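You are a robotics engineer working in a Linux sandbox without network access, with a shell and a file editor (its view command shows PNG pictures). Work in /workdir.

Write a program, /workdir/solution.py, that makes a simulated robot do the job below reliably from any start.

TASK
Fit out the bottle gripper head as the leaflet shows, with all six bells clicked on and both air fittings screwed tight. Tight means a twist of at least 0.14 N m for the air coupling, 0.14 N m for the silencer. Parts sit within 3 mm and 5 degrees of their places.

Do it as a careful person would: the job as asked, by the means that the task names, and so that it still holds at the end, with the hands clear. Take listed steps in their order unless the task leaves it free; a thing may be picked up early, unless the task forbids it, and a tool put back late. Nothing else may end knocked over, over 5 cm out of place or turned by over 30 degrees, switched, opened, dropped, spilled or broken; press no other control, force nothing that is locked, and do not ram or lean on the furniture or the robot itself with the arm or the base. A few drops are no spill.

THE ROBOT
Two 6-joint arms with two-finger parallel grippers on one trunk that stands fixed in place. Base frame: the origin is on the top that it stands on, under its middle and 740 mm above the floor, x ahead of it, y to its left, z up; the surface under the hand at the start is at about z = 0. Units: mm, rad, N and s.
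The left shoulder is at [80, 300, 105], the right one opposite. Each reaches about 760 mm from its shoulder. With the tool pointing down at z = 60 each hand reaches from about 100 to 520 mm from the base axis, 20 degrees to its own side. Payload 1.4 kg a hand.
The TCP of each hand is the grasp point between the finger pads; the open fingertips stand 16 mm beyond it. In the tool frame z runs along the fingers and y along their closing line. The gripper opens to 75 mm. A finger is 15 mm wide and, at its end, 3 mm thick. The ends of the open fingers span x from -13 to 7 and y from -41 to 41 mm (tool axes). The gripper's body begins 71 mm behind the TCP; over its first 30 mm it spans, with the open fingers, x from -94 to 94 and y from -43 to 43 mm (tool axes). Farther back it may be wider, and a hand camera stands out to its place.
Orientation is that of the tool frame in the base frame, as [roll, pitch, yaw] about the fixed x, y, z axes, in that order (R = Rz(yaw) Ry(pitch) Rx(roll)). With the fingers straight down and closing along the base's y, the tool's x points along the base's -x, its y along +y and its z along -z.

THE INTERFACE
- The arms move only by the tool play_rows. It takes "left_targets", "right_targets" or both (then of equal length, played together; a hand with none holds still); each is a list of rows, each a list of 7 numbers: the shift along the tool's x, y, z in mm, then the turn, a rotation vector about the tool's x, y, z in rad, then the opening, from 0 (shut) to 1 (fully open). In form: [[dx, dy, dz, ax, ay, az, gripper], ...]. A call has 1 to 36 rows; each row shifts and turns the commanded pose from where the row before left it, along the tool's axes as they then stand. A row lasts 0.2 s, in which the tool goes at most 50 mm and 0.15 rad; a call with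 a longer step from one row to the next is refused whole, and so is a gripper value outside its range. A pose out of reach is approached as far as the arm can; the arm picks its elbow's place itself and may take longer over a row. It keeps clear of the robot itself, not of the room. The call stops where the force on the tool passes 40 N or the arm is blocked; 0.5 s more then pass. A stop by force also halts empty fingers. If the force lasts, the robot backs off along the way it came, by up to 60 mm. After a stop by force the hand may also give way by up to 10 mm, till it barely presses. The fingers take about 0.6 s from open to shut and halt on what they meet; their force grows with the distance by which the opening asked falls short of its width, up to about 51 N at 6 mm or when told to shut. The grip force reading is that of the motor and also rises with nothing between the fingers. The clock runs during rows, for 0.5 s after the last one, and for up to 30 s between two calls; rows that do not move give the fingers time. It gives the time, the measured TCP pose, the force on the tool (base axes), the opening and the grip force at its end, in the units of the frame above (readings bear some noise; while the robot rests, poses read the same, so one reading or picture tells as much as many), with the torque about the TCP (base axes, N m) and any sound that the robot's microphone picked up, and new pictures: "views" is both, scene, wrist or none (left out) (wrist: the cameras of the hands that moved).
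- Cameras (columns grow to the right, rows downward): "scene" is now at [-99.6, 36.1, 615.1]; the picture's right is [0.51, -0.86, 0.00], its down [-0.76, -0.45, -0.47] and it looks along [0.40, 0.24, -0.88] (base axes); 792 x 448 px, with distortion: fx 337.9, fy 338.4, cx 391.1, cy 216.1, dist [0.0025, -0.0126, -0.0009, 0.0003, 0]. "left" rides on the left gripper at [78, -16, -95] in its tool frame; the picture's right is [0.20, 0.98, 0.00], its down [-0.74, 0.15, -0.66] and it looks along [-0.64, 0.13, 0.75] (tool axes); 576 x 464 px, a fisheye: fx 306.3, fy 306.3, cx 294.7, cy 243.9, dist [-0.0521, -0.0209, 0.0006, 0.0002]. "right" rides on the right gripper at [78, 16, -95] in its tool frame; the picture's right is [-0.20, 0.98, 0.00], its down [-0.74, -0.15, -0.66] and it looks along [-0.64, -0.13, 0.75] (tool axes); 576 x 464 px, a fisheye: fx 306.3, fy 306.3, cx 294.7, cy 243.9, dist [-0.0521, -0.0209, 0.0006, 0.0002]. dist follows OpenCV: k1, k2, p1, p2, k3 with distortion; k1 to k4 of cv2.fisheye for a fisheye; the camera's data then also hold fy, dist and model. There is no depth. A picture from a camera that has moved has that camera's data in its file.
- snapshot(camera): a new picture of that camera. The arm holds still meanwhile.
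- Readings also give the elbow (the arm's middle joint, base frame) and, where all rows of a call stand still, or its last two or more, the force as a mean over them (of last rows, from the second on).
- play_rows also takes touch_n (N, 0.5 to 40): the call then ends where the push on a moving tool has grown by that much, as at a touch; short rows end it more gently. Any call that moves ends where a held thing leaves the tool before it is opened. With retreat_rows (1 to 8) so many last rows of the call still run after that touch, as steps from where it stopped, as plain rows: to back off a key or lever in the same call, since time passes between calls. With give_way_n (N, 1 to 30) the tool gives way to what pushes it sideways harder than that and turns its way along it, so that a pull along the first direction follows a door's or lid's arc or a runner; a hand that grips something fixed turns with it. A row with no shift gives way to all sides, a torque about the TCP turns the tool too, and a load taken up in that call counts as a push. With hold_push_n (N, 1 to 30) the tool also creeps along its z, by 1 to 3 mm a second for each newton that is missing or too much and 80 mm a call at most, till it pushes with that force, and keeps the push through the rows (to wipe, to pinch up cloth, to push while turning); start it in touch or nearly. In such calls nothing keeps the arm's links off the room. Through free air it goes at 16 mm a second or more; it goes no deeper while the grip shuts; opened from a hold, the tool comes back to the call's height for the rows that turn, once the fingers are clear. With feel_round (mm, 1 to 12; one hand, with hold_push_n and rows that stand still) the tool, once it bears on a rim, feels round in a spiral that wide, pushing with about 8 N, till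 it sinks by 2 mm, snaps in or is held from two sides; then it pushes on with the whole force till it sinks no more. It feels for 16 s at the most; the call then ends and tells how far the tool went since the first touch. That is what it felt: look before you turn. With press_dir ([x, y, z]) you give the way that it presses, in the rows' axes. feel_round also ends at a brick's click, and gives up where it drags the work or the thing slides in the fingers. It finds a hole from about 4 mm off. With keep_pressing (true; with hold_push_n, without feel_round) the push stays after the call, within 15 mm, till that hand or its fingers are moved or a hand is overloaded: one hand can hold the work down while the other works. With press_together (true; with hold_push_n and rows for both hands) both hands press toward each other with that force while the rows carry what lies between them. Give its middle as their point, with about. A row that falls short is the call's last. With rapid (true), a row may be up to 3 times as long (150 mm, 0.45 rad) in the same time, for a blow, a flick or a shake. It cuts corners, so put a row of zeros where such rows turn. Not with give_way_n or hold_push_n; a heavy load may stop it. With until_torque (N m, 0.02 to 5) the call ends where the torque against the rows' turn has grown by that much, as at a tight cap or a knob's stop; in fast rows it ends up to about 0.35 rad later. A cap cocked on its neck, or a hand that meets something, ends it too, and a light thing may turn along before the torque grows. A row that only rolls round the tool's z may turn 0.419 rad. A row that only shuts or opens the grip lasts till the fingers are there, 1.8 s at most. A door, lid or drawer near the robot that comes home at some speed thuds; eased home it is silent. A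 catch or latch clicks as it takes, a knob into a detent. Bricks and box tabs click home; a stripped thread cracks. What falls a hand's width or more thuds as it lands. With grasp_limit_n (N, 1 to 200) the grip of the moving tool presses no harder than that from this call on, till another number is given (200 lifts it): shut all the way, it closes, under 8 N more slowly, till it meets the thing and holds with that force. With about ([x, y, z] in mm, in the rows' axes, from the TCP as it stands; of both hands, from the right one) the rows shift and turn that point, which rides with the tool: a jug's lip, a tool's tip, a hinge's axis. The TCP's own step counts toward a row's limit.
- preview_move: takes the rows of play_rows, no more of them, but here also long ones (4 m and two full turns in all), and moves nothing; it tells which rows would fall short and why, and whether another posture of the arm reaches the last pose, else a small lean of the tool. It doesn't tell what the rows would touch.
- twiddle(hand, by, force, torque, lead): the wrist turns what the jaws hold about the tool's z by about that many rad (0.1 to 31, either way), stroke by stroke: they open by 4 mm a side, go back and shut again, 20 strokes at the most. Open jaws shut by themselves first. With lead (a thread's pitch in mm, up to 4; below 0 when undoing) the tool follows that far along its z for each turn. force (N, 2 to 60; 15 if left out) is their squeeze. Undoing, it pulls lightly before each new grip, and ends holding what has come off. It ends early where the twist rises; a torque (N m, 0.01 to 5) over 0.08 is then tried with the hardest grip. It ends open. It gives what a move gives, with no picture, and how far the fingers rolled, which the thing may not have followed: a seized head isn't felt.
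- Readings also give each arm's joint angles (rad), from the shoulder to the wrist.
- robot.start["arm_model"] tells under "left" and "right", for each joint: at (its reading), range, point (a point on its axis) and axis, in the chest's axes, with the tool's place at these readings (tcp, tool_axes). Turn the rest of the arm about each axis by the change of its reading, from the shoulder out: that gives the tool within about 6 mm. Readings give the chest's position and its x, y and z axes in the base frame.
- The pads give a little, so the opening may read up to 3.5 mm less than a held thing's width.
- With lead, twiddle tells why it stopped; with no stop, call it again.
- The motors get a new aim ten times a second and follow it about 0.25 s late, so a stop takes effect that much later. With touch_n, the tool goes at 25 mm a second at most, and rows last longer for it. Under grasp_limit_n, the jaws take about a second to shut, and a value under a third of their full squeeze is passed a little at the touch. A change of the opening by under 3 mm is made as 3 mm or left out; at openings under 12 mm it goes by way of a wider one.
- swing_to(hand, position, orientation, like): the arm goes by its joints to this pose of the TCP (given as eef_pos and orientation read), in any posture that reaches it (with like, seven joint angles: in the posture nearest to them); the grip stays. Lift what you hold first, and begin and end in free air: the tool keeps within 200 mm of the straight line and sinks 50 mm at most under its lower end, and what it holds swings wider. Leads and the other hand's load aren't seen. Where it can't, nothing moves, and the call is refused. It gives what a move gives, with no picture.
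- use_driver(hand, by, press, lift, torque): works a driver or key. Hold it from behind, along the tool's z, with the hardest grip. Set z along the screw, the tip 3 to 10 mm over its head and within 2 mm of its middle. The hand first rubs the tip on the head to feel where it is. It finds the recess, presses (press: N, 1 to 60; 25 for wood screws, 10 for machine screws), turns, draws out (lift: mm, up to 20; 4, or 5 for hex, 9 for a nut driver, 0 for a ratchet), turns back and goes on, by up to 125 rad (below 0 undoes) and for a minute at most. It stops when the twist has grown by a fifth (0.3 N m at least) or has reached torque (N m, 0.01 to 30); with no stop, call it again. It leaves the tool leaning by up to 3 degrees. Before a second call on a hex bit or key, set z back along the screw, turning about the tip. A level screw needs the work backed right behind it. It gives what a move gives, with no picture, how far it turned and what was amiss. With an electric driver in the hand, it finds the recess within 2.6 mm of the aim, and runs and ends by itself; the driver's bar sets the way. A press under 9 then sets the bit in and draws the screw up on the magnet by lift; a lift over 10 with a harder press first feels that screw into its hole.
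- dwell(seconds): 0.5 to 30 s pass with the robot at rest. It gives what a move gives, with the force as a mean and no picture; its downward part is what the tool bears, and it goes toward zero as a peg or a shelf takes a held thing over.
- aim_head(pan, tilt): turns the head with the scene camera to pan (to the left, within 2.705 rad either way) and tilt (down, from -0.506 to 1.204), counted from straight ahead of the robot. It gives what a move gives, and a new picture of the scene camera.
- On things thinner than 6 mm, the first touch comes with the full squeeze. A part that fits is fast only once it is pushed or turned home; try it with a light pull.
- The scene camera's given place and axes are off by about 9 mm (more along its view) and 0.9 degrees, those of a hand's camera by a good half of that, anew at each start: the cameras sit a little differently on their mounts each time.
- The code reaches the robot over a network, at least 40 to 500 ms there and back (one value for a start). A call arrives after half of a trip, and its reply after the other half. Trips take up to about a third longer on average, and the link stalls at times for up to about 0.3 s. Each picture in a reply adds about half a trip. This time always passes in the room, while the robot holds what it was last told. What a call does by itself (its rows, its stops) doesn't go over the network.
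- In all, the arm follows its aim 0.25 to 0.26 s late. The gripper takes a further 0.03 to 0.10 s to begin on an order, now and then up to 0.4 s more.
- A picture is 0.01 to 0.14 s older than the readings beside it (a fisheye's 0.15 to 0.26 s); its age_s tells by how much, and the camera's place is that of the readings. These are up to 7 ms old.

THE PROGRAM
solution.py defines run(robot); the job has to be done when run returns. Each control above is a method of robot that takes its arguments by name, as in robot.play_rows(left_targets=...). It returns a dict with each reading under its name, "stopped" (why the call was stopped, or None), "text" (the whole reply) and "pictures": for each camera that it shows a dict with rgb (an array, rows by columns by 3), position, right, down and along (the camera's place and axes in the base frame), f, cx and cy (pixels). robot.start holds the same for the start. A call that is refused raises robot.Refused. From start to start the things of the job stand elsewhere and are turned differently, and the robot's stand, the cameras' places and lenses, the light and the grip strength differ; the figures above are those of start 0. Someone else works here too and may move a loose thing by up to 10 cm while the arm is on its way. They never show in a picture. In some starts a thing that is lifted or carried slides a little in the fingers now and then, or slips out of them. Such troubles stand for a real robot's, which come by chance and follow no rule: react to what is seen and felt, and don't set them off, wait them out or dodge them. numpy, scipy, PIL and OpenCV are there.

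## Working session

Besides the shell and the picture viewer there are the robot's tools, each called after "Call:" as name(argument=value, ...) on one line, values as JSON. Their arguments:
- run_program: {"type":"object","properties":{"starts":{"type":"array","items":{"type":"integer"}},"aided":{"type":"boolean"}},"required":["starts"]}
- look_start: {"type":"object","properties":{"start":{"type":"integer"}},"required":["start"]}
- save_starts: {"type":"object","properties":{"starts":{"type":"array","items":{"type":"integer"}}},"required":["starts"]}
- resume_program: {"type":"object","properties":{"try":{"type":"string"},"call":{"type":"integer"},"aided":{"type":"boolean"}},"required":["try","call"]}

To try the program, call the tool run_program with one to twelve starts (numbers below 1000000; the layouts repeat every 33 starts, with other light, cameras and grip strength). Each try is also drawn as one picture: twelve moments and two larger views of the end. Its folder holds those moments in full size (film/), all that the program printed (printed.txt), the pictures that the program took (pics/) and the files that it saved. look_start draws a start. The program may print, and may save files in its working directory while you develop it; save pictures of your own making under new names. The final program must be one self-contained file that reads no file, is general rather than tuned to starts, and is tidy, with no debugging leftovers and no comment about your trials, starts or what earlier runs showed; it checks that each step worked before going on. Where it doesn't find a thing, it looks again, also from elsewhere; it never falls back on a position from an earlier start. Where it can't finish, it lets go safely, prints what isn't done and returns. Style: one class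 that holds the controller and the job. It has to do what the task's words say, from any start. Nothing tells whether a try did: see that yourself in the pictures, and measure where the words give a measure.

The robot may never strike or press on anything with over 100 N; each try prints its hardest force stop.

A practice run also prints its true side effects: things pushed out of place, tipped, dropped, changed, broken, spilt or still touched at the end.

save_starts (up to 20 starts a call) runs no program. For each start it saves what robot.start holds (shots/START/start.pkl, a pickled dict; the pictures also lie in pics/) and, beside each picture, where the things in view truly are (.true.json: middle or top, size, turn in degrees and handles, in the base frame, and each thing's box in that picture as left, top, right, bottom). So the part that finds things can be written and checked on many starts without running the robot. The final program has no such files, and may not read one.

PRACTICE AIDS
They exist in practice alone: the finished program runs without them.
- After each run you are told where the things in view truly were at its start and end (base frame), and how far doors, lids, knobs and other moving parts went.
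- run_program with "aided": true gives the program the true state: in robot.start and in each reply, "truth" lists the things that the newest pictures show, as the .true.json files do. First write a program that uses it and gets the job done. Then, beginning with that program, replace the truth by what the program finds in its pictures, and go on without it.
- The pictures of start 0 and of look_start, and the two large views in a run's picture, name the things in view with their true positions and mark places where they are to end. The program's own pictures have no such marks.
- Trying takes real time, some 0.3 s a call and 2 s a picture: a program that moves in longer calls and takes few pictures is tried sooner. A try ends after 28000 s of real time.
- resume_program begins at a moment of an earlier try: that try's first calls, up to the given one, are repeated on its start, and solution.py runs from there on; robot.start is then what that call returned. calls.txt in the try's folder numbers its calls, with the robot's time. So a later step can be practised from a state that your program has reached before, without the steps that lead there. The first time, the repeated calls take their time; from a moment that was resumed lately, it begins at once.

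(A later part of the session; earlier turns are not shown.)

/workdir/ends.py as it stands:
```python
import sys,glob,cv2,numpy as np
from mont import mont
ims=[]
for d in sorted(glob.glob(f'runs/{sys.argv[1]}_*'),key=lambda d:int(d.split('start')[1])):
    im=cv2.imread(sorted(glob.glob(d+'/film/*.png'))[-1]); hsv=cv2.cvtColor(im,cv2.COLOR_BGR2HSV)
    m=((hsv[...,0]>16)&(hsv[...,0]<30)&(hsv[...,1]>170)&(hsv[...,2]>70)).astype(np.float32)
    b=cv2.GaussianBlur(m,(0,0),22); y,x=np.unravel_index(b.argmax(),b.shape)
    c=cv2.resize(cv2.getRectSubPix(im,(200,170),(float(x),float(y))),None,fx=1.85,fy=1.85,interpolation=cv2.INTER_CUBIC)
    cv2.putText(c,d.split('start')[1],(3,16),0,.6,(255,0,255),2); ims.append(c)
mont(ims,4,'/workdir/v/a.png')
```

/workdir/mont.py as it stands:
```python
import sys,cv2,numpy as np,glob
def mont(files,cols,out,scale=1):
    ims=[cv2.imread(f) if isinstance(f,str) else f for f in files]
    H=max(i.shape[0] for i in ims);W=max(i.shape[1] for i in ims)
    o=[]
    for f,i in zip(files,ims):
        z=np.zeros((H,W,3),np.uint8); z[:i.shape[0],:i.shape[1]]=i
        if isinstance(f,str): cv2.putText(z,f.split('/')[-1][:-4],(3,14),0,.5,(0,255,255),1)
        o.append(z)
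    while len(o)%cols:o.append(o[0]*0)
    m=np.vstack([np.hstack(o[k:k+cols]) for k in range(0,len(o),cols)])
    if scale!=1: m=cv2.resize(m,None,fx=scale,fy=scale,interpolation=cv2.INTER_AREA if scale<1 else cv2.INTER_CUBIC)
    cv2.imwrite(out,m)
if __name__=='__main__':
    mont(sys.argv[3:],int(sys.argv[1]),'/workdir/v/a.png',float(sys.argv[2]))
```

Call:
run_program(starts=[158,159,160,161,162,163,164,165,166,167,168,169])

```text
start 158: the program ran to its end; ended at 1180 s after 586 calls; force stops 0; side effects: none; picture: runs/035_start158/film.png
truly, at the start (base frame, mm): centring pin middle [392.0, 225.0, 18.0], turned 84.0 degrees; rubber sleeve middle [406.0, -176.0, 17.0], turned 140.0 degrees; centring pin middle [218.0, -199.0, 18.0], turned 57.0 degrees; rubber sleeve middle [369.0, -71.0, 17.0], turned -174.0 degrees; centring pin middle [303.0, -195.0, 18.0], turned 87.0 degrees; rubber sleeve middle [146.0, 55.0, 17.0], turned -123.0 degrees; centring pin middle [147.0, -9.0, 18.0], turned -85.0 degrees; rubber sleeve middle [432.0, -7.0, 17.0], turned 67.0 degrees; centring pin middle [583.0, -116.0, 18.0], turned -98.0 degrees; rubber sleeve middle [461.0, -104.0, 17.0], turned 47.0 degrees; centring pin middle [417.0, -332.0, 18.0], turned 143.0 degrees; rubber sleeve middle [129.0, -155.0, 17.0], turned 80.0 degrees; guide bell middle [407.0, 112.0, 25.0], turned -47.0 degrees; guide bell middle [327.0, 464.0, 25.0], turned -117.0 degrees; guide bell middle [43.0, 520.0, 25.0], turned 16.0 degrees; guide bell middle [251.0, 587.0, 25.0], turned -47.0 degrees
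truly, at the end (base frame, mm): centring pin middle [264.0, 232.0, 52.0], turned 69.0 degrees; rubber sleeve middle [263.0, 68.0, 56.0], turned 171.0 degrees; rubber sleeve middle [264.0, 150.0, 56.0], turned -160.0 degrees; centring pin middle [264.0, 68.0, 52.0], turned 131.0 degrees; rubber sleeve middle [346.0, 68.0, 56.0], turned -77.0 degrees; rubber sleeve middle [346.0, 233.0, 56.0], turned 85.0 degrees; rubber sleeve middle [264.0, 232.0, 56.0], turned 120.0 degrees; centring pin middle [264.0, 150.0, 52.0], turned -158.0 degrees; rubber sleeve middle [347.0, 150.0, 56.0], turned 120.0 degrees; guide bell middle [264.0, 68.0, 71.0], turned -92.0 degrees; guide bell middle [346.0, 68.0, 71.0], turned -177.0 degrees; guide bell middle [346.0, 233.0, 71.0], turned -120.0 degrees; guide bell middle [346.0, 150.0, 71.0], turned -122.0 degrees; guide bell middle [264.0, 150.0, 71.0], turned 44.0 degrees; guide bell middle [264.0, 232.0, 71.0], turned -48.0 degrees; air coupling middle [305.0, 296.0, 62.0], turned -164.0 degrees
The head is fitted out.

start 159: the program ran to its end; ended at 1083 s after 630 calls; force stops 0; side effects: none; picture: runs/035_start159/film.png
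truly, at the start (base frame, mm): centring pin middle [219.0, -262.0, 18.0], turned -26.0 degrees; rubber sleeve middle [317.0, -501.0, 17.0], turned 42.0 degrees; centring pin middle [589.0, -583.0, 18.0], turned 51.0 degrees; rubber sleeve middle [233.0, -656.0, 17.0], turned 50.0 degrees; centring pin middle [473.0, -178.0, 18.0], turned -102.0 degrees; rubber sleeve middle [164.0, -487.0, 17.0], turned 121.0 degrees; centring pin middle [575.0, -511.0, 18.0], turned -51.0 degrees; rubber sleeve middle [231.0, -400.0, 17.0], turned 121.0 degrees; centring pin middle [346.0, -675.0, 18.0], turned 13.0 degrees; rubber sleeve middle [462.0, -400.0, 17.0], turned -55.0 degrees; centring pin middle [367.0, -386.0, 18.0], turned 158.0 degrees; rubber sleeve middle [479.0, -492.0, 17.0], turned 39.0 degrees; guide bell middle [593.0, 193.0, 25.0], turned 52.0 degrees; guide bell middle [415.0, 132.0, 25.0], turned -156.0 degrees; guide bell middle [417.0, -17.0, 25.0], turned 7.0 degrees; guide bell middle [90.0, 73.0, 25.0], turned -40.0 degrees
truly, at the end (base frame, mm): centring pin middle [264.0, -282.0, 52.0], turned -25.0 degrees; rubber sleeve middle [347.0, -200.0, 56.0], turned 94.0 degrees; centring pin middle [264.0, -200.0, 52.0], turned 95.0 degrees; rubber sleeve middle [346.0, -282.0, 56.0], turned 106.0 degrees; rubber sleeve middle [264.0, -200.0, 56.0], turned -148.0 degrees; centring pin middle [264.0, -117.0, 52.0], turned 9.0 degrees; rubber sleeve middle [264.0, -118.0, 56.0], turned -163.0 degrees; rubber sleeve middle [346.0, -117.0, 56.0], turned -14.0 degrees; rubber sleeve middle [264.0, -282.0, 56.0], turned 80.0 degrees; guide bell middle [264.0, -282.0, 71.0], turned -52.0 degrees; guide bell middle [264.0, -118.0, 71.0], turned 174.0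 degrees; guide bell middle [346.0, -200.0, 71.0], turned -8.0 degrees; guide bell middle [346.0, -283.0, 71.0], turned -40.0 degrees; guide bell middle [264.0, -200.0, 71.0], turned 50.0 degrees; guide bell middle [346.0, -117.0, 71.0], turned -151.0 degrees; air coupling middle [305.0, -54.0, 62.0], turned 89.0 degrees
The head is fitted out.

start 160: the program ran to its end; ended at 1434 s after 702 calls; force stops 0; side effects: none; picture: runs/035_start160/film.png
truly, at the start (base frame, mm): centring pin middle [450.0, 115.0, 18.0], turned -127.0 degrees; rubber sleeve middle [427.0, -203.0, 17.0], turned -15.0 degrees; centring pin middle [346.0, -235.0, 18.0], turned -90.0 degrees; rubber sleeve middle [643.0, -153.0, 17.0], turned 62.0 degrees; centring pin middle [415.0, -289.0, 18.0], turned -170.0 degrees; rubber sleeve middle [433.0, -6.0, 17.0], turned 102.0 degrees; centring pin middle [454.0, -117.0, 18.0], turned 68.0 degrees; rubber sleeve middle [149.0, 107.0, 17.0], turned 12.0 degrees; centring pin middle [308.0, -60.0, 18.0], turned 151.0 degrees; rubber sleeve middle [567.0, -171.0, 17.0], turned -27.0 degrees; centring pin middle [219.0, -248.0, 18.0], turned -29.0 degrees; rubber sleeve middle [178.0, -74.0, 17.0], turned 39.0 degrees; guide bell middle [393.0, 612.0, 25.0], turned -78.0 degrees; guide bell middle [274.0, 362.0, 25.0], turned -89.0 degrees; guide bell middle [466.0, 314.0, 25.0], turned 120.0 degrees; guide bell middle [157.0, 341.0, 25.0], turned -7.0 degrees
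truly, at the end (base frame, mm): rubber sleeve middle [264.0, 150.0, 56.0], turned 39.0 degrees; centring pin middle [264.0, 67.0, 52.0], turned -45.0 degrees; rubber sleeve middle [264.0, 232.0, 56.0], turned 22.0 degrees; centring pin middle [264.0, 232.0, 52.0], turned -49.0 degrees; rubber sleeve middle [264.0, 67.0, 56.0], turned 66.0 degrees; centring pin middle [264.0, 149.0, 52.0], turned 98.0 degrees; rubber sleeve middle [346.0, 150.0, 56.0], turned 46.0 degrees; rubber sleeve middle [347.0, 232.0, 56.0], turned 92.0 degrees; rubber sleeve middle [346.0, 67.0, 56.0], turned 77.0 degrees; guide bell middle [264.0, 68.0, 71.0], turned -154.0 degrees; guide bell middle [346.0, 233.0, 71.0], turned -163.0 degrees; guide bell middle [346.0, 67.0, 71.0], turned 75.0 degrees; guide bell middle [264.0, 233.0, 71.0], turned 23.0 degrees; guide bell middle [346.0, 150.0, 71.0], turned -17.0 degrees; guide bell middle [264.0, 150.0, 71.0], turned 161.0 degrees; air coupling middle [305.0, 296.0, 62.0], turned -151.0 degrees
Trying again: a pin lies amiss in the fingers
Trying again: a carry was stopped: stopped in row 5 (left hand): the held thing left the tool; the commanded pose is now the measured one
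The head is fitted out.

start 161: the program ran to its end; ended at 1060 s after 591 calls; force stops 0; side effects: none; picture: runs/035_start161/film.png
truly, at the start (base frame, mm): centring pin middle [188.0, -397.0, 18.0], turned 68.0 degrees; rubber sleeve middle [424.0, -99.0, 17.0], turned -76.0 degrees; centring pin middle [165.0, -320.0, 18.0], turned -138.0 degrees; rubber sleeve middle [403.0, -588.0, 17.0], turned -114.0 degrees; centring pin middle [-3.0, -524.0, 18.0], turned 78.0 degrees; rubber sleeve middle [272.0, -394.0, 17.0], turned -110.0 degrees; centring pin middle [438.0, -367.0, 18.0], turned 1.0 degrees; rubber sleeve middle [369.0, -191.0, 17.0], turned -116.0 degrees; centring pin middle [369.0, -472.0, 18.0], turned -70.0 degrees; rubber sleeve middle [213.0, -488.0, 17.0], turned 129.0 degrees; centring pin middle [375.0, -375.0, 18.0], turned 116.0 degrees; rubber sleeve middle [204.0, -608.0, 17.0], turned -98.0 degrees; guide bell middle [85.0, -118.0, 25.0], turned -24.0 degrees; guide bell middle [351.0, 294.0, 25.0], turned -42.0 degrees; guide bell middle [136.0, 45.0, 25.0], turned -142.0 degrees; guide bell middle [544.0, 179.0, 25.0], turned -70.0 degrees
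truly, at the end (base frame, mm): centring pin middle [214.0, -150.0, 52.0], turned 173.0 degrees; rubber sleeve middle [296.0, -150.0, 56.0], turned -96.0 degrees; centring pin middle [214.0, -233.0, 52.0], turned 132.0 degrees; rubber sleeve middle [215.0, -232.0, 56.0], turned 3.0 degrees; centring pin middle [214.0, -67.0, 52.0], turned -116.0 degrees; rubber sleeve middle [213.0, -68.0, 56.0], turned -29.0 degrees; rubber sleeve middle [297.0, -68.0, 56.0], turned -90.0 degrees; rubber sleeve middle [214.0, -151.0, 56.0], turned -165.0 degrees; centring pin middle [296.0, -67.0, 52.0], turned 176.0 degrees; rubber sleeve middle [296.0, -232.0, 56.0], turned -30.0 degrees; guide bell middle [296.0, -233.0, 71.0], turned -55.0 degrees; guide bell middle [214.0, -150.0, 71.0], turned -117.0 degrees; guide bell middle [296.0, -67.0, 71.0], turned 173.0 degrees; guide bell middle [296.0, -150.0, 71.0], turned -116.0 degrees; guide bell middle [214.0, -232.0, 71.0], turned 9.0 degrees; guide bell middle [214.0, -68.0, 71.0], turned -121.0 degrees
The head is fitted out.

start 162: the program ran to its end; ended at 1076 s after 575 calls; force stops 0; side effects: none; picture: runs/035_start162/film.png
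truly, at the start (base frame, mm): centring pin middle [321.0, -149.0, 18.0], turned -85.0 degrees; rubber sleeve middle [322.0, -292.0, 17.0], turned 40.0 degrees; centring pin middle [155.0, -188.0, 18.0], turned 49.0 degrees; rubber sleeve middle [175.0, -17.0, 17.0], turned -95.0 degrees; centring pin middle [654.0, -222.0, 18.0], turned 28.0 degrees; rubber sleeve middle [177.0, -384.0, 17.0], turned -29.0 degrees; centring pin middle [248.0, -142.0, 18.0], turned 166.0 degrees; rubber sleeve middle [461.0, -282.0, 17.0], turned 150.0 degrees; centring pin middle [249.0, -221.0, 18.0], turned -89.0 degrees; rubber sleeve middle [419.0, -171.0, 17.0], turned -156.0 degrees; centring pin middle [401.0, -378.0, 18.0], turned -88.0 degrees; rubber sleeve middle [87.0, -102.0, 17.0], turned -147.0 degrees; guide bell middle [168.0, 68.0, 25.0], turned 112.0 degrees; guide bell middle [284.0, 291.0, 25.0], turned 142.0 degrees; guide bell middle [300.0, 506.0, 25.0], turned -141.0 degrees; guide bell middle [414.0, 67.0, 25.0], turned 86.0 degrees
truly, at the end (base frame, mm): rubber sleeve middle [346.0, 50.0, 56.0], turned 83.0 degrees; centring pin middle [264.0, 51.0, 52.0], turned 109.0 degrees; rubber sleeve middle [264.0, 50.0, 56.0], turned -113.0 degrees; centring pin middle [264.0, -32.0, 52.0], turned 59.0 degrees; rubber sleeve middle [264.0, -32.0, 56.0], turned -3.0 degrees; rubber sleeve middle [263.0, 133.0, 56.0], turned -151.0 degrees; rubber sleeve middle [346.0, 132.0, 56.0], turned -120.0 degrees; centring pin middle [264.0, 133.0, 52.0], turned -14.0 degrees; rubber sleeve middle [346.0, -32.0, 56.0], turned -168.0 degrees; guide bell middle [346.0, 50.0, 71.0], turned 83.0 degrees; guide bell middle [264.0, -33.0, 71.0], turned 92.0 degrees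; guide bell middle [346.0, 133.0, 71.0], turned 158.0 degrees; guide bell middle [264.0, 132.0, 71.0], turned 116.0 degrees; guide bell middle [264.0, 50.0, 71.0], turned -107.0 degrees; guide bell middle [346.0, -33.0, 71.0], turned 136.0 degrees; air coupling middle [305.0, 196.0, 62.0], turned 119.0 degrees
The head is fitted out.

start 163: the program ran to its end; ended at 1057 s after 610 calls; force stops 0; side effects: none; picture: runs/035_start163/film.png
truly, at the start (base frame, mm): centring pin middle [418.0, -471.0, 18.0], turned -37.0 degrees; rubber sleeve middle [519.0, -530.0, 17.0], turned 79.0 degrees; centring pin middle [247.0, -390.0, 18.0], turned -14.0 degrees; rubber sleeve middle [143.0, -233.0, 17.0], turned -33.0 degrees; centring pin middle [12.0, -499.0, 18.0], turned 85.0 degrees; rubber sleeve middle [325.0, -539.0, 17.0], turned 110.0 degrees; centring pin middle [434.0, -105.0, 18.0], turned -148.0 degrees; rubber sleeve middle [363.0, -397.0, 17.0], turned 43.0 degrees; centring pin middle [381.0, -247.0, 18.0], turned 92.0 degrees; rubber sleeve middle [357.0, -675.0, 17.0], turned -116.0 degrees; centring pin middle [436.0, -405.0, 18.0], turned 76.0 degrees; rubber sleeve middle [590.0, -543.0, 17.0], turned -64.0 degrees; guide bell middle [79.0, -138.0, 25.0], turned -112.0 degrees; guide bell middle [380.0, 63.0, 25.0], turned -86.0 degrees; guide bell middle [221.0, 263.0, 25.0], turned -26.0 degrees; guide bell middle [99.0, 84.0, 25.0], turned 95.0 degrees
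truly, at the end (base frame, mm): centring pin middle [296.0, -117.0, 52.0], turned 23.0 degrees; rubber sleeve middle [214.0, -118.0, 56.0], turned -177.0 degrees; centring pin middle [213.0, -283.0, 52.0], turned 46.0 degrees; rubber sleeve middle [213.0, -201.0, 56.0], turned -112.0 degrees; centring pin middle [214.0, -117.0, 52.0], turned -95.0 degrees; rubber sleeve middle [296.0, -118.0, 56.0], turned 175.0 degrees; centring pin middle [213.0, -200.0, 52.0], turned -178.0 degrees; rubber sleeve middle [296.0, -200.0, 56.0], turned 67.0 degrees; rubber sleeve middle [297.0, -282.0, 56.0], turned -61.0 degrees; rubber sleeve middle [213.0, -282.0, 56.0], turned 0.0 degrees; guide bell middle [296.0, -200.0, 71.0], turned -142.0 degrees; guide bell middle [214.0, -200.0, 71.0], turned -131.0 degrees; guide bell middle [214.0, -283.0, 71.0], turned 153.0 degrees; guide bell middle [296.0, -282.0, 71.0], turned 115.0 degrees; guide bell middle [214.0, -118.0, 71.0], turned 144.0 degrees; guide bell middle [296.0, -118.0, 71.0], turned -9.0 degrees
Trying again: a carry was stopped: stopped in row 19 (right hand): the held thing left the tool; the commanded pose is now the measured one
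The head is fitted out.

start 164: the program ran to its end; ended at 1151 s after 692 calls; force stops 0; side effects: none; picture: runs/035_start164/film.png
truly, at the start (base frame, mm): centring pin middle [249.0, -385.0, 18.0], turned -45.0 degrees; rubber sleeve middle [178.0, -14.0, 17.0], turned 46.0 degrees; centring pin middle [423.0, -107.0, 18.0], turned 4.0 degrees; rubber sleeve middle [446.0, -207.0, 17.0], turned -71.0 degrees; centring pin middle [273.0, -518.0, 18.0], turned 7.0 degrees; rubber sleeve middle [403.0, -305.0, 17.0], turned -111.0 degrees; centring pin middle [630.0, -392.0, 18.0], turned -84.0 degrees; rubber sleeve middle [412.0, -427.0, 17.0], turned -166.0 degrees; centring pin middle [504.0, -412.0, 18.0], turned 95.0 degrees; rubber sleeve middle [185.0, -103.0, 17.0], turned -37.0 degrees; centring pin middle [266.0, -273.0, 18.0], turned 148.0 degrees; rubber sleeve middle [627.0, -330.0, 17.0], turned 23.0 degrees; guide bell middle [461.0, -4.0, 25.0], turned 5.0 degrees; guide bell middle [534.0, 209.0, 25.0], turned -99.0 degrees; guide bell middle [358.0, 236.0, 25.0], turned 171.0 degrees; guide bell middle [149.0, 415.0, 25.0], turned 99.0 degrees
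truly, at the end (base frame, mm): rubber sleeve middle [347.0, -133.0, 56.0], turned -5.0 degrees; centring pin middle [347.0, 33.0, 52.0], turned 34.0 degrees; rubber sleeve middle [347.0, 33.0, 56.0], turned -41.0 degrees; centring pin middle [264.0, 33.0, 52.0], turned 111.0 degrees; rubber sleeve middle [264.0, 33.0, 56.0], turned -63.0 degrees; centring pin middle [264.0, -132.0, 52.0], turned -40.0 degrees; rubber sleeve middle [346.0, -50.0, 56.0], turned -125.0 degrees; centring pin middle [264.0, -50.0, 52.0], turned 170.0 degrees; rubber sleeve middle [264.0, -51.0, 56.0], turned -33.0 degrees; rubber sleeve middle [264.0, -133.0, 56.0], turned 60.0 degrees; guide bell middle [346.0, 33.0, 71.0], turned 5.0 degrees; guide bell middle [264.0, -133.0, 71.0], turned -144.0 degrees; guide bell middle [346.0, -50.0, 71.0], turned 142.0 degrees; guide bell middle [264.0, 32.0, 71.0], turned 69.0 degrees; guide bell middle [346.0, -133.0, 71.0], turned -106.0 degrees; guide bell middle [264.0, -50.0, 71.0], turned -121.0 degrees
Trying again: a silencer does not go in
The head is fitted out.

start 165: the program ran to its end; ended at 1180 s after 600 calls; force stops 0; side effects: none; picture: runs/035_start165/film.png
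truly, at the start (base frame, mm): centring pin middle [262.0, 23.0, 18.0], turned -83.0 degrees; rubber sleeve middle [273.0, -50.0, 17.0], turned 67.0 degrees; centring pin middle [495.0, 17.0, 18.0], turned -34.0 degrees; rubber sleeve middle [159.0, 143.0, 17.0], turned 38.0 degrees; centring pin middle [371.0, -103.0, 18.0], turned 16.0 degrees; rubber sleeve middle [235.0, -135.0, 17.0], turned -9.0 degrees; centring pin middle [496.0, 157.0, 18.0], turned -106.0 degrees; rubber sleeve middle [416.0, 244.0, 17.0], turned 14.0 degrees; centring pin middle [358.0, 44.0, 18.0], turned 161.0 degrees; rubber sleeve middle [508.0, -55.0, 17.0], turned 129.0 degrees; centring pin middle [628.0, -50.0, 18.0], turned 151.0 degrees; rubber sleeve middle [308.0, -233.0, 17.0], turned 124.0 degrees; guide bell middle [69.0, 460.0, 25.0], turned 95.0 degrees; guide bell middle [439.0, 723.0, 25.0], turned 56.0 degrees; guide bell middle [243.0, 590.0, 25.0], turned 74.0 degrees; guide bell middle [351.0, 447.0, 25.0], turned 139.0 degrees
truly, at the end (base frame, mm): rubber sleeve middle [347.0, 168.0, 56.0], turned 103.0 degrees; centring pin middle [264.0, 250.0, 52.0], turned -4.0 degrees; rubber sleeve middle [346.0, 332.0, 56.0], turned 48.0 degrees; centring pin middle [264.0, 168.0, 52.0], turned 46.0 degrees; rubber sleeve middle [264.0, 250.0, 56.0], turned 13.0 degrees; rubber sleeve middle [347.0, 250.0, 56.0], turned 21.0 degrees; rubber sleeve middle [264.0, 167.0, 56.0], turned 159.0 degrees; rubber sleeve middle [264.0, 333.0, 56.0], turned -102.0 degrees; guide bell middle [264.0, 250.0, 71.0], turned -40.0 degrees; guide bell middle [264.0, 333.0, 71.0], turned 40.0 degrees; guide bell middle [346.0, 333.0, 71.0], turned 14.0 degrees; guide bell middle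 [264.0, 167.0, 71.0], turned 34.0 degrees; guide bell middle [346.0, 250.0, 71.0], turned 132.0 degrees; guide bell middle [346.0, 167.0, 71.0], turned -57.0 degrees; air coupling middle [305.0, 396.0, 62.0], turned -146.0 degrees; silencer middle [305.0, 104.0, 63.0], turned 65.0 degrees
The head is fitted out.

start 166: the program ran to its end; ended at 1114 s after 604 calls; force stops 0; side effects: none; picture: runs/035_start166/film.png
truly, at the start (base frame, mm): centring pin middle [556.0, -590.0, 18.0], turned 35.0 degrees; rubber sleeve middle [380.0, -454.0, 17.0], turned 28.0 degrees; centring pin middle [291.0, -453.0, 18.0], turned 137.0 degrees; rubber sleeve middle [471.0, -615.0, 17.0], turned -130.0 degrees; centring pin middle [219.0, -745.0, 18.0], turned -55.0 degrees; rubber sleeve middle [38.0, -501.0, 17.0], turned -117.0 degrees; centring pin middle [399.0, -317.0, 18.0], turned 161.0 degrees; rubber sleeve middle [63.0, -594.0, 17.0], turned -27.0 degrees; centring pin middle [438.0, -525.0, 18.0], turned -66.0 degrees; rubber sleeve middle [285.0, -538.0, 17.0], turned -135.0 degrees; centring pin middle [434.0, -712.0, 18.0], turned -4.0 degrees; rubber sleeve middle [168.0, -280.0, 17.0], turned 64.0 degrees; guide bell middle [601.0, -28.0, 25.0], turned -31.0 degrees; guide bell middle [251.0, 180.0, 25.0], turned 89.0 degrees; guide bell middle [158.0, -60.0, 25.0], turned -93.0 degrees; guide bell middle [420.0, -223.0, 25.0], turned -88.0 degrees
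truly, at the end (base frame, mm): rubber sleeve middle [347.0, -333.0, 56.0], turned 32.0 degrees; rubber sleeve middle [264.0, -333.0, 56.0], turned -116.0 degrees; centring pin middle [264.0, -168.0, 52.0], turned 35.0 degrees; rubber sleeve middle [265.0, -168.0, 56.0], turned 30.0 degrees; rubber sleeve middle [346.0, -250.0, 56.0], turned 75.0 degrees; rubber sleeve middle [346.0, -167.0, 56.0], turned -89.0 degrees; centring pin middle [264.0, -250.0, 52.0], turned 26.0 degrees; rubber sleeve middle [264.0, -250.0, 56.0], turned 0.0 degrees; guide bell middle [264.0, -333.0, 71.0], turned -45.0 degrees; guide bell middle [264.0, -250.0, 71.0], turned 15.0 degrees; guide bell middle [346.0, -332.0, 71.0], turned -153.0 degrees; guide bell middle [346.0, -167.0, 71.0], turned -73.0 degrees; guide bell middle [264.0, -168.0, 71.0], turned -180.0 degrees; guide bell middle [346.0, -250.0, 71.0], turned -55.0 degrees; air coupling middle [305.0, -104.0, 62.0], turned 30.0 degrees; silencer middle [305.0, -396.0, 63.0], turned 163.0 degrees
The head is fitted out.

start 167: the program ran to its end; ended at 1293 s after 621 calls; force stops 0; side effects: none; picture: runs/035_start167/film.png
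truly, at the start (base frame, mm): centring pin middle [139.0, 236.0, 18.0], turned -26.0 degrees; rubber sleeve middle [211.0, 300.0, 17.0], turned 108.0 degrees; centring pin middle [614.0, -23.0, 18.0], turned -163.0 degrees; rubber sleeve middle [414.0, 198.0, 17.0], turned 172.0 degrees; centring pin middle [565.0, -90.0, 18.0], turned -170.0 degrees; rubber sleeve middle [80.0, -96.0, 17.0], turned -129.0 degrees; centring pin middle [416.0, -35.0, 18.0], turned 72.0 degrees; rubber sleeve middle [520.0, -9.0, 17.0], turned -37.0 degrees; centring pin middle [396.0, -182.0, 18.0], turned -9.0 degrees; rubber sleeve middle [230.0, -69.0, 17.0], turned -124.0 degrees; centring pin middle [89.0, 2.0, 18.0], turned 35.0 degrees; rubber sleeve middle [312.0, -47.0, 17.0], turned 62.0 degrees; guide bell middle [309.0, 504.0, 25.0], turned 14.0 degrees; guide bell middle [411.0, 473.0, 25.0], turned -102.0 degrees; guide bell middle [547.0, 556.0, 25.0], turned 144.0 degrees; guide bell middle [152.0, 636.0, 25.0], turned 20.0 degrees
truly, at the end (base frame, mm): rubber sleeve middle [264.0, 333.0, 56.0], turned 83.0 degrees; centring pin middle [264.0, 250.0, 52.0], turned -56.0 degrees; rubber sleeve middle [346.0, 250.0, 56.0], turned -169.0 degrees; rubber sleeve middle [264.0, 250.0, 56.0], turned -22.0 degrees; centring pin middle [347.0, 167.0, 52.0], turned 88.0 degrees; rubber sleeve middle [264.0, 168.0, 56.0], turned -10.0 degrees; centring pin middle [263.0, 168.0, 52.0], turned 33.0 degrees; rubber sleeve middle [347.0, 167.0, 56.0], turned -60.0 degrees; rubber sleeve middle [347.0, 332.0, 56.0], turned 126.0 degrees; guide bell middle [264.0, 168.0, 71.0], turned -61.0 degrees; guide bell middle [346.0, 332.0, 71.0], turned -131.0 degrees; guide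 bell middle [264.0, 333.0, 71.0], turned 143.0 degrees; guide bell middle [346.0, 250.0, 71.0], turned -69.0 degrees; guide bell middle [346.0, 167.0, 71.0], turned 1.0 degrees; guide bell middle [264.0, 250.0, 71.0], turned 92.0 degrees; air coupling middle [305.0, 396.0, 62.0], turned -167.0 degrees
The head is fitted out.

start 168: the program ran to its end; ended at 1259 s after 598 calls; force stops 0; side effects: none; picture: runs/035_start168/film.png
truly, at the start (base frame, mm): centring pin middle [226.0, -556.0, 18.0], turned -33.0 degrees; rubber sleeve middle [112.0, -147.0, 17.0], turned -50.0 degrees; centring pin middle [417.0, -532.0, 18.0], turned -5.0 degrees; rubber sleeve middle [277.0, -460.0, 17.0], turned 0.0 degrees; centring pin middle [386.0, -244.0, 18.0], turned -90.0 degrees; rubber sleeve middle [339.0, -344.0, 17.0], turned -84.0 degrees; centring pin middle [482.0, -155.0, 18.0], turned -24.0 degrees; centring pin middle [548.0, -344.0, 18.0], turned 21.0 degrees; rubber sleeve middle [404.0, -76.0, 17.0], turned 142.0 degrees; centring pin middle [418.0, -318.0, 18.0], turned -161.0 degrees; rubber sleeve middle [509.0, -250.0, 17.0], turned 58.0 degrees; guide bell middle [291.0, 213.0, 25.0], turned 119.0 degrees; guide bell middle [475.0, 428.0, 25.0], turned 40.0 degrees; guide bell middle [226.0, 480.0, 25.0], turned -139.0 degrees; guide bell middle [103.0, 163.0, 25.0], turned -87.0 degrees; guide bell middle [463.0, 157.0, 25.0], turned -163.0 degrees
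truly, at the end (base frame, mm): rubber sleeve middle [264.0, -50.0, 56.0], turned -39.0 degrees; centring pin middle [264.0, 33.0, 52.0], turned 86.0 degrees; rubber sleeve middle [346.0, -50.0, 56.0], turned 61.0 degrees; centring pin middle [264.0, -50.0, 52.0], turned 15.0 degrees; rubber sleeve middle [346.0, -132.0, 56.0], turned -55.0 degrees; centring pin middle [346.0, -50.0, 52.0], turned -11.0 degrees; rubber sleeve middle [264.0, -132.0, 56.0], turned 96.0 degrees; centring pin middle [264.0, -132.0, 52.0], turned 65.0 degrees; rubber sleeve middle [347.0, 32.0, 56.0], turned 152.0 degrees; centring pin middle [346.0, 33.0, 52.0], turned -102.0 degrees; rubber sleeve middle [263.0, 32.0, 56.0], turned 102.0 degrees; guide bell middle [346.0, 32.0, 71.0], turned 89.0 degrees; guide bell middle [264.0, -50.0, 71.0], turned -35.0 degrees; guide bell middle [346.0, -50.0, 71.0], turned 131.0 degrees; guide bell middle [264.0, 32.0, 71.0], turned 138.0 degrees; guide bell middle [264.0, -133.0, 71.0], turned 152.0 degrees
The head is fitted out.

start 169: the program ran to its end; ended at 993 s after 597 calls; force stops 0; side effects: none; picture: runs/035_start169/film.png
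truly, at the start (base frame, mm): centring pin middle [309.0, -378.0, 18.0], turned -137.0 degrees; rubber sleeve middle [135.0, -231.0, 17.0], turned 1.0 degrees; centring pin middle [151.0, -109.0, 18.0], turned 92.0 degrees; rubber sleeve middle [513.0, -543.0, 17.0], turned -97.0 degrees; centring pin middle [377.0, -429.0, 18.0], turned 96.0 degrees; rubber sleeve middle [388.0, -542.0, 17.0], turned 15.0 degrees; centring pin middle [480.0, -420.0, 18.0], turned -40.0 degrees; rubber sleeve middle [489.0, -94.0, 17.0], turned 169.0 degrees; centring pin middle [409.0, -53.0, 18.0], turned 142.0 degrees; rubber sleeve middle [269.0, -455.0, 17.0], turned 119.0 degrees; centring pin middle [322.0, -285.0, 18.0], turned -7.0 degrees; rubber sleeve middle [144.0, -450.0, 17.0], turned -83.0 degrees; guide bell middle [320.0, 173.0, 25.0], turned -22.0 degrees; guide bell middle [121.0, -15.0, 25.0], turned 90.0 degrees; guide bell middle [507.0, 394.0, 25.0], turned 48.0 degrees; guide bell middle [116.0, 126.0, 25.0], turned -96.0 degrees
truly, at the end (base frame, mm): centring pin middle [264.0, -50.0, 52.0], turned -78.0 degrees; rubber sleeve middle [264.0, -50.0, 56.0], turned -111.0 degrees; centring pin middle [264.0, -132.0, 52.0], turned 108.0 degrees; rubber sleeve middle [347.0, -133.0, 56.0], turned -25.0 degrees; rubber sleeve middle [264.0, 33.0, 56.0], turned 98.0 degrees; centring pin middle [264.0, 33.0, 52.0], turned 34.0 degrees; rubber sleeve middle [264.0, -132.0, 56.0], turned -151.0 degrees; centring pin middle [346.0, -50.0, 52.0], turned 128.0 degrees; rubber sleeve middle [346.0, 33.0, 56.0], turned -153.0 degrees; centring pin middle [346.0, 33.0, 52.0], turned 38.0 degrees; rubber sleeve middle [346.0, -50.0, 56.0], turned 45.0 degrees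; guide bell middle [346.0, -50.0, 71.0], turned -37.0 degrees; guide bell middle [264.0, 33.0, 71.0], turned 90.0 degrees; guide bell middle [264.0, -133.0, 71.0], turned -27.0 degrees; guide bell middle [346.0, 33.0, 71.0], turned -141.0 degrees; guide bell middle [264.0, -50.0, 71.0], turned -132.0 degrees
The head is fitted out.
```

```bash
cd /workdir && rm -f v/a.png && python3 ends.py 035 && cmp solution.py final_033.py && echo same; for d in runs/035_*; do echo $d; cat $d/printed.txt; done; ls runs/035_start164/pics | wc -l
```

```text
same
runs/035_start158
The head is fitted out.
runs/035_start159
The head is fitted out.
runs/035_start160
Trying again: a pin lies amiss in the fingers
Trying again: a carry was stopped: stopped in row 5 (left hand): the held thing left the tool; the commanded pose is now the measured one
The head is fitted out.
runs/035_start161
The head is fitted out.
runs/035_start162
The head is fitted out.
runs/035_start163
Trying again: a carry was stopped: stopped in row 19 (right hand): the held thing left the tool; the commanded pose is now the measured one
The head is fitted out.
runs/035_start164
Trying again: a silencer does not go in
The head is fitted out.
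runs/035_start165
The head is fitted out.
runs/035_start166
The head is fitted out.
runs/035_start167
The head is fitted out.
runs/035_start168
The head is fitted out.
runs/035_start169
The head is fitted out.
184
```

View /workdir/v/a.png

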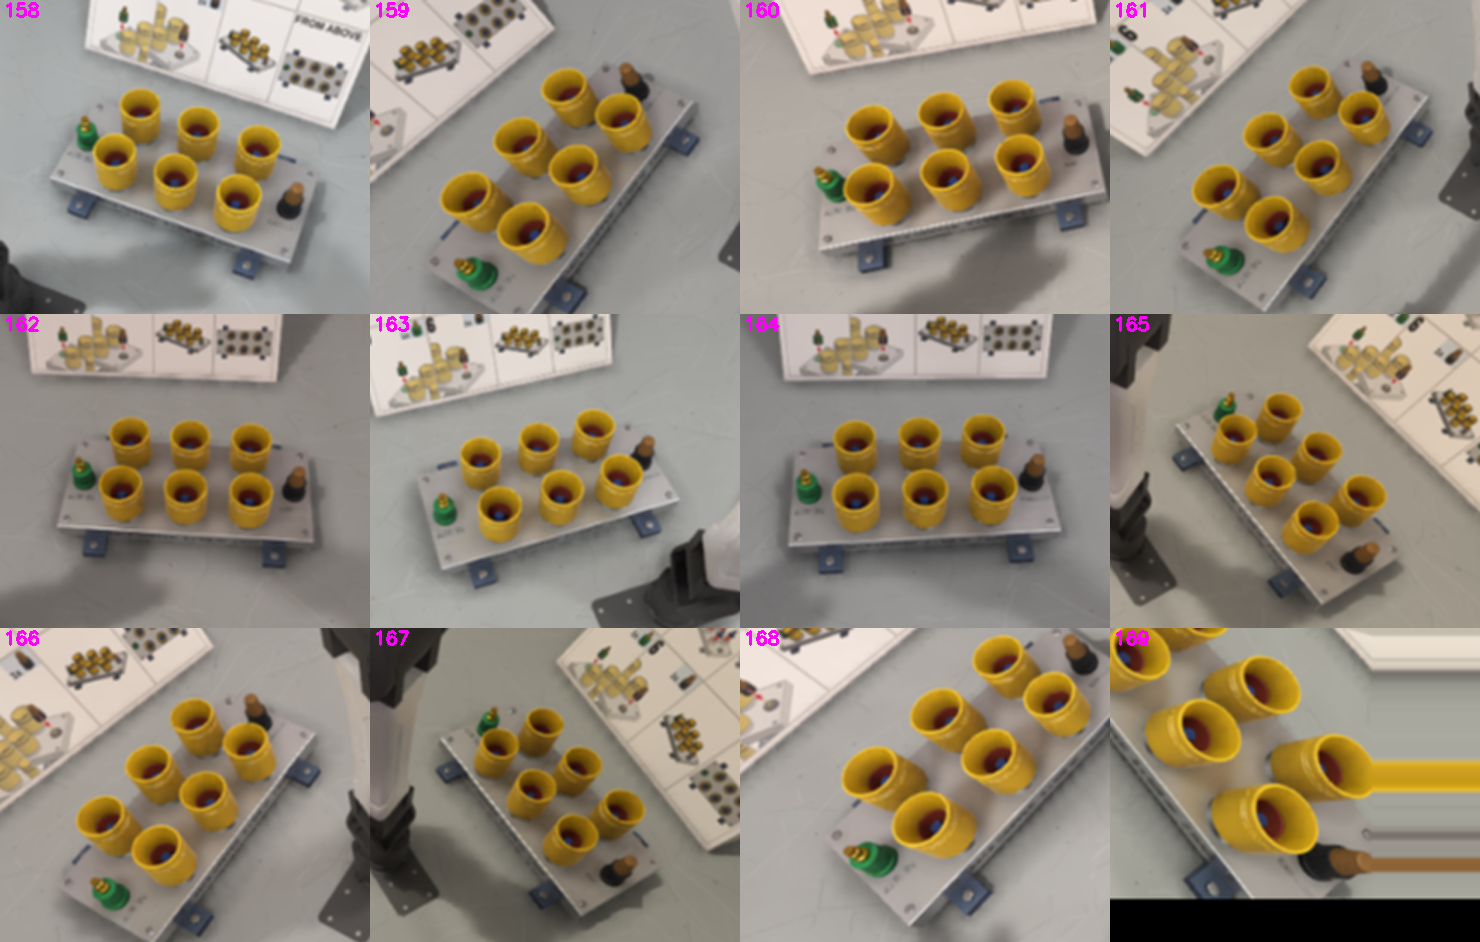

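View /workdir/runs/034_start153/film.png

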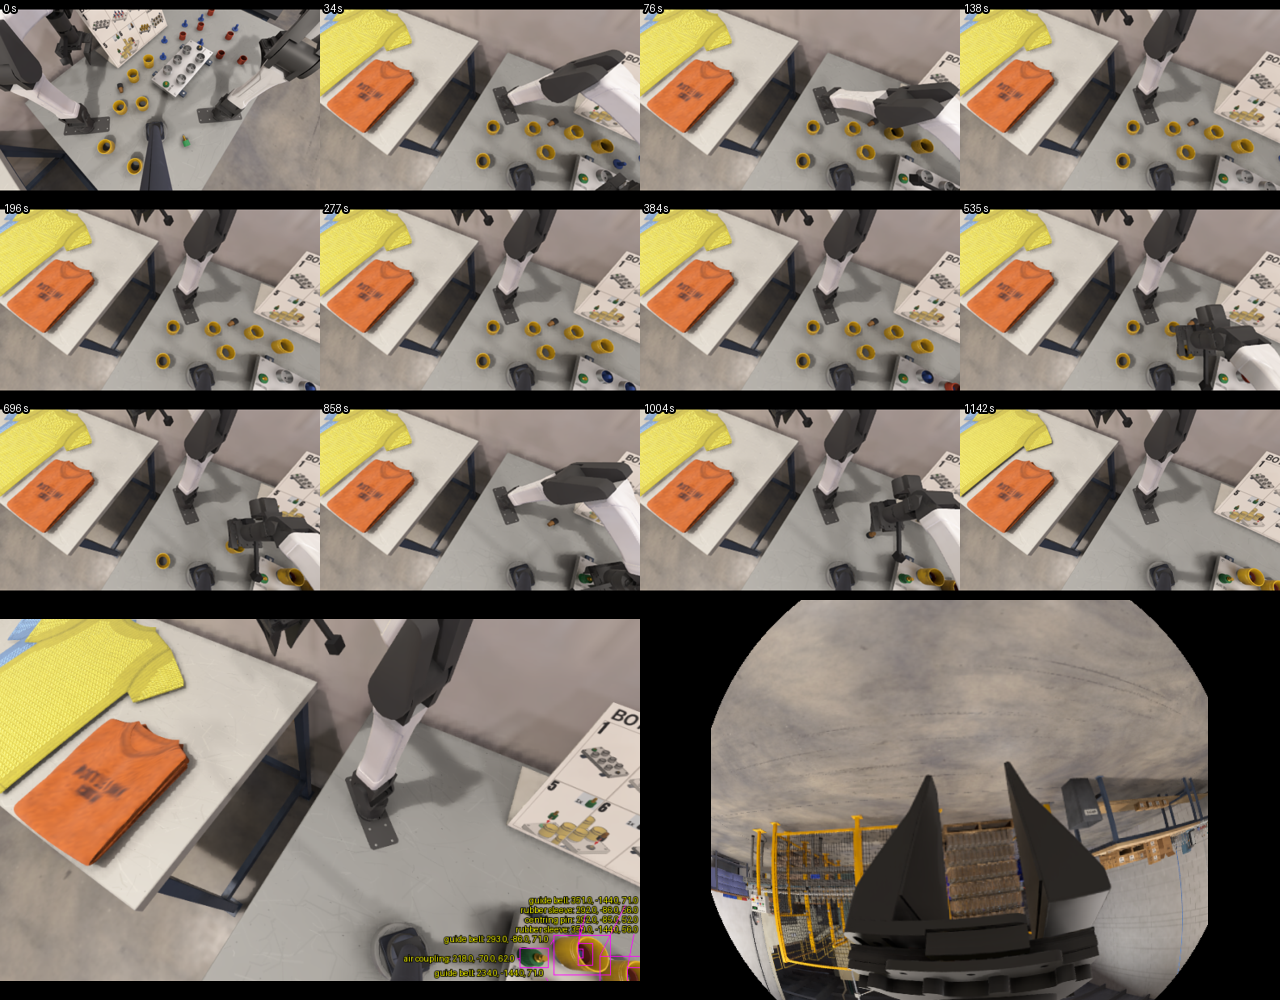

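View /workdir/runs/035_start169/film.png

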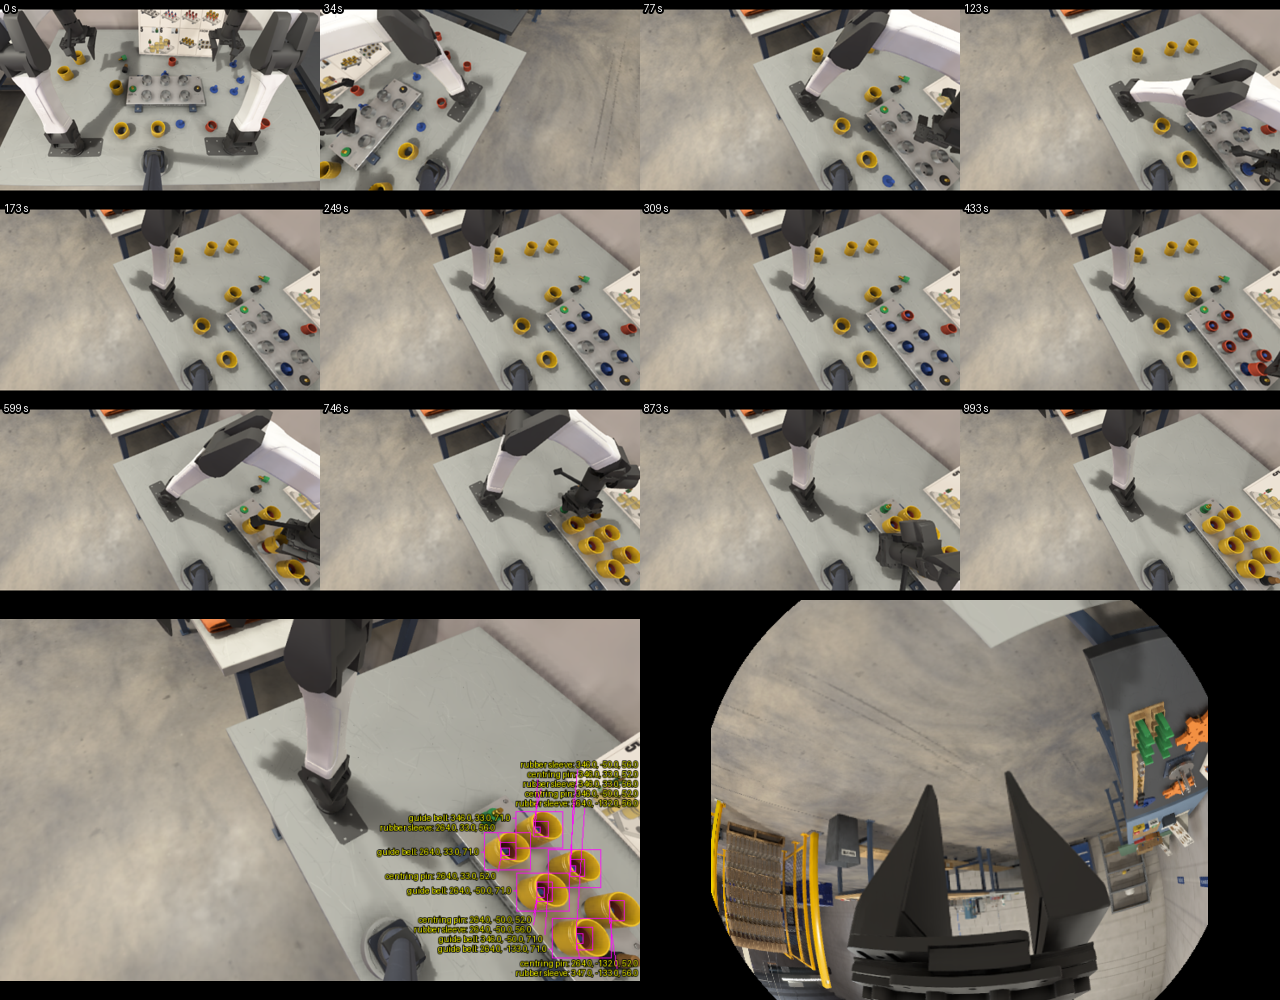

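View /workdir/runs/035_start164/film.png

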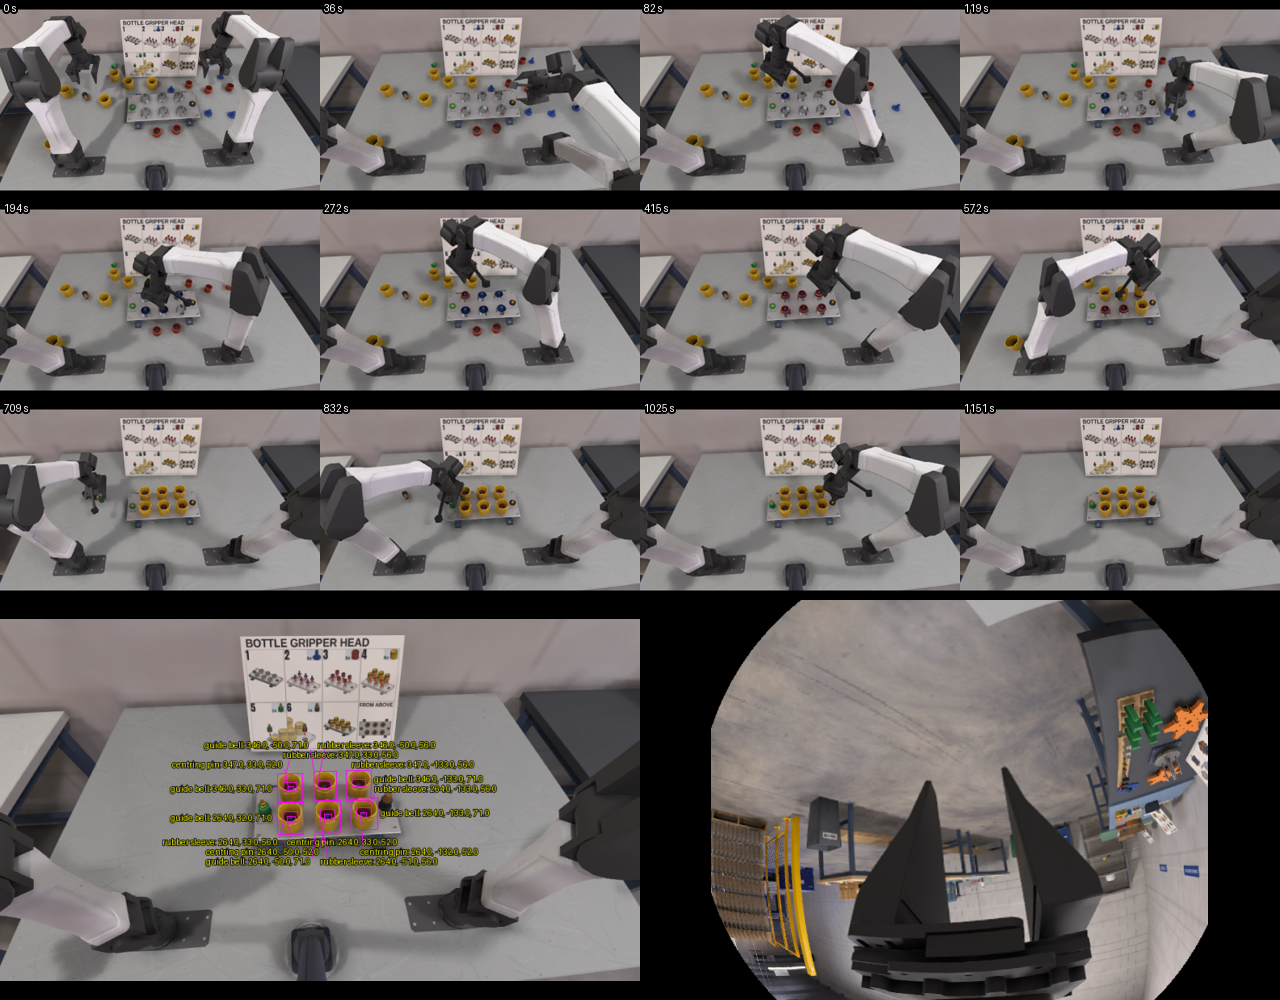

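```bash
cd /workdir && ls runs/035_start164; tail -25 runs/035_start164/calls.txt | cut -c1-220; grep -n "def screw" -A62 solution.py
```

```text
calls.txt
film
film.png
pics
printed.txt
solution.py
668 1112.2 s play_rows
669 1113.2 s play_rows
670 1116.9 s play_rows
671 1117.7 s play_rows
672 1119.3 s play_rows
673 1123.0 s play_rows
674 1123.8 s play_rows
675 1127.4 s play_rows
676 1128.2 s play_rows
677 1130.1 s play_rows
678 1132.6 s play_rows
679 1133.6 s play_rows
680 1135.5 s play_rows
681 1136.7 s play_rows
682 1137.5 s play_rows
683 1138.3 s play_rows
684 1139.7 s play_rows
685 1140.5 s play_rows
686 1141.3 s play_rows
687 1142.1 s play_rows
688 1143.1 s play_rows
689 1144.2 s play_rows
690 1145.0 s play_rows
691 1146.7 s play_rows
692 1151.3 s play_rows
1935:    def screw(self, hand, place, T):
1936-        """Screws the held fitting down in the longest strokes there is room for; tightens it once it turns stiffly."""
1937-        axis, opening = (T @ self.held.pose)[:3, 3], self.held.how.width + 10
1938-        self.held = None
1939-
1940-        def turned(angles, height):
1941-            return hinge(2, angles, axis + [0, 0, height]) @ pose(-axis) @ T
1942-
1943-        angles = np.arange(-16, 17) * 0.132
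1944-        poses = turned(angles, 0)
1945-        q = self.aim(hand, poses)
1946-        free = leeway(q) > LEEWAY
1947-        free[free] = clearance(self.room(hand, socket=place), self.balls(hand, poses[free], q[free], opening)) > 4
1948-        last = max([-1, *np.flatnonzero(~free[:15])]) + 1
1949-        stroke = angles[last:min([last + 16, *np.flatnonzero(~free[17:]) + 17])][::-1]
1950-        start, total, idle, stiff = 0.0, 0.0, [], False
1951-        self.play(hand, [above(self.reading(hand), -3)])
1952-        while total < 45:
1953-            if self.grip(hand, 0, 32 if stiff else 22) < opening - 16:
1954-                raise RuntimeError("a fitting has come off its stud")
1955-            if stiff:
1956-                steps = np.linspace(start, stroke[-1], 2 * len(stroke) - 1)[2:14]
1957-                if self.tighten(hand, turned(steps, 0), np.clip(np.median(idle or [0.06]), 0, 0.15)):
1958-                    break
1959-                stiff = False
1960-            else:
1961-                height = max(3.5 - 0.3 * total, -0.5)
1962-                stiff = self.glide(hand, turned(stroke[stroke < start], height), until_torque=0.15)
1963-                idle += [self.reply[hand + "_torque"][2]] * (not stiff)
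1964-                stiff = stiff or idle[-1] > 0.2
1965-            end = twist(self.tool(hand) @ inverse(T))[5]
1966-            total += max(start - end, 0.3)
1967-            start, height = stroke[0], max(5 - 0.3 * total, 1)
1968-            self.grip(hand, opening)
1969-            self.move(hand, turned(np.r_[stroke[(stroke > end) & (stroke < start)][::-1], start], height))
1970-            self.settle(hand, turned(start, height), 1.5)
1971-        self.let_go(hand, opening, 40)
1972-        if total >= 45:
1973-            raise RuntimeError("a fitting does not get tight")
1974-
1975-    def release(self, hand):
1976-        """Lets go of a part in its socket; a finger in a sleeve opens wide only once it is well over the pin."""
1977-        facts = PART[self.held.kind]
1978-        self.let_go(hand, facts.upright.width + 8, 15)
1979-        self.let_go(hand, facts.upright.width + 22, facts.depth - 8)
1980-
1981-    def perch(self, view, kind, place):
1982-        """The pose in which a picture shows a part at its place, counted from its seat; None if it is not there."""
1983-        plate = self.see_plate(view)
1984-        base, level = (self.plate if plate is None else plate) @ pose(place), PART[kind].seat
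1985-        if kind == "pin":
1986-            blue = colour_masks(view)["pin"]
1987-            stem = pixels(view, carry(base, [(0, 0, level + z) for z in range(24, 35)]))
1988-            rim = pixels(view, carry(base, circle(22, RIM_TOP, 36)))
1989-            return np.eye(4) if lookup(blue, stem).mean() > 0.6 and lookup(blue, rim).mean() < 0.13 else None
1990-        fits = [fit_part(view, kind, above(base, level + proud), spread([1.2, 1.2, 4], degrees),
1991-                         screens=[(PORT.get(kind, SOCKET), np.array([0, 0, -level - proud]))])
1992-                for proud, degrees in (((1, 4), (11, 6)) if kind == "sleeve" else ((1, 1.5),))]
1993-        fit = max(filter(None, fits), key=lambda fit: fit.score + 0.04 * (fit is fits[0]), default=None)
1994-        return inverse(above(base, level)) @ fit.pose if fit and fit.score > 0.5 else None
1995-
1996-    def tamp(self, place, perch):
1997-        """Pushes a cocked sleeve home by the top of its rim, with the shut fingertips; False if out of reach."""
```

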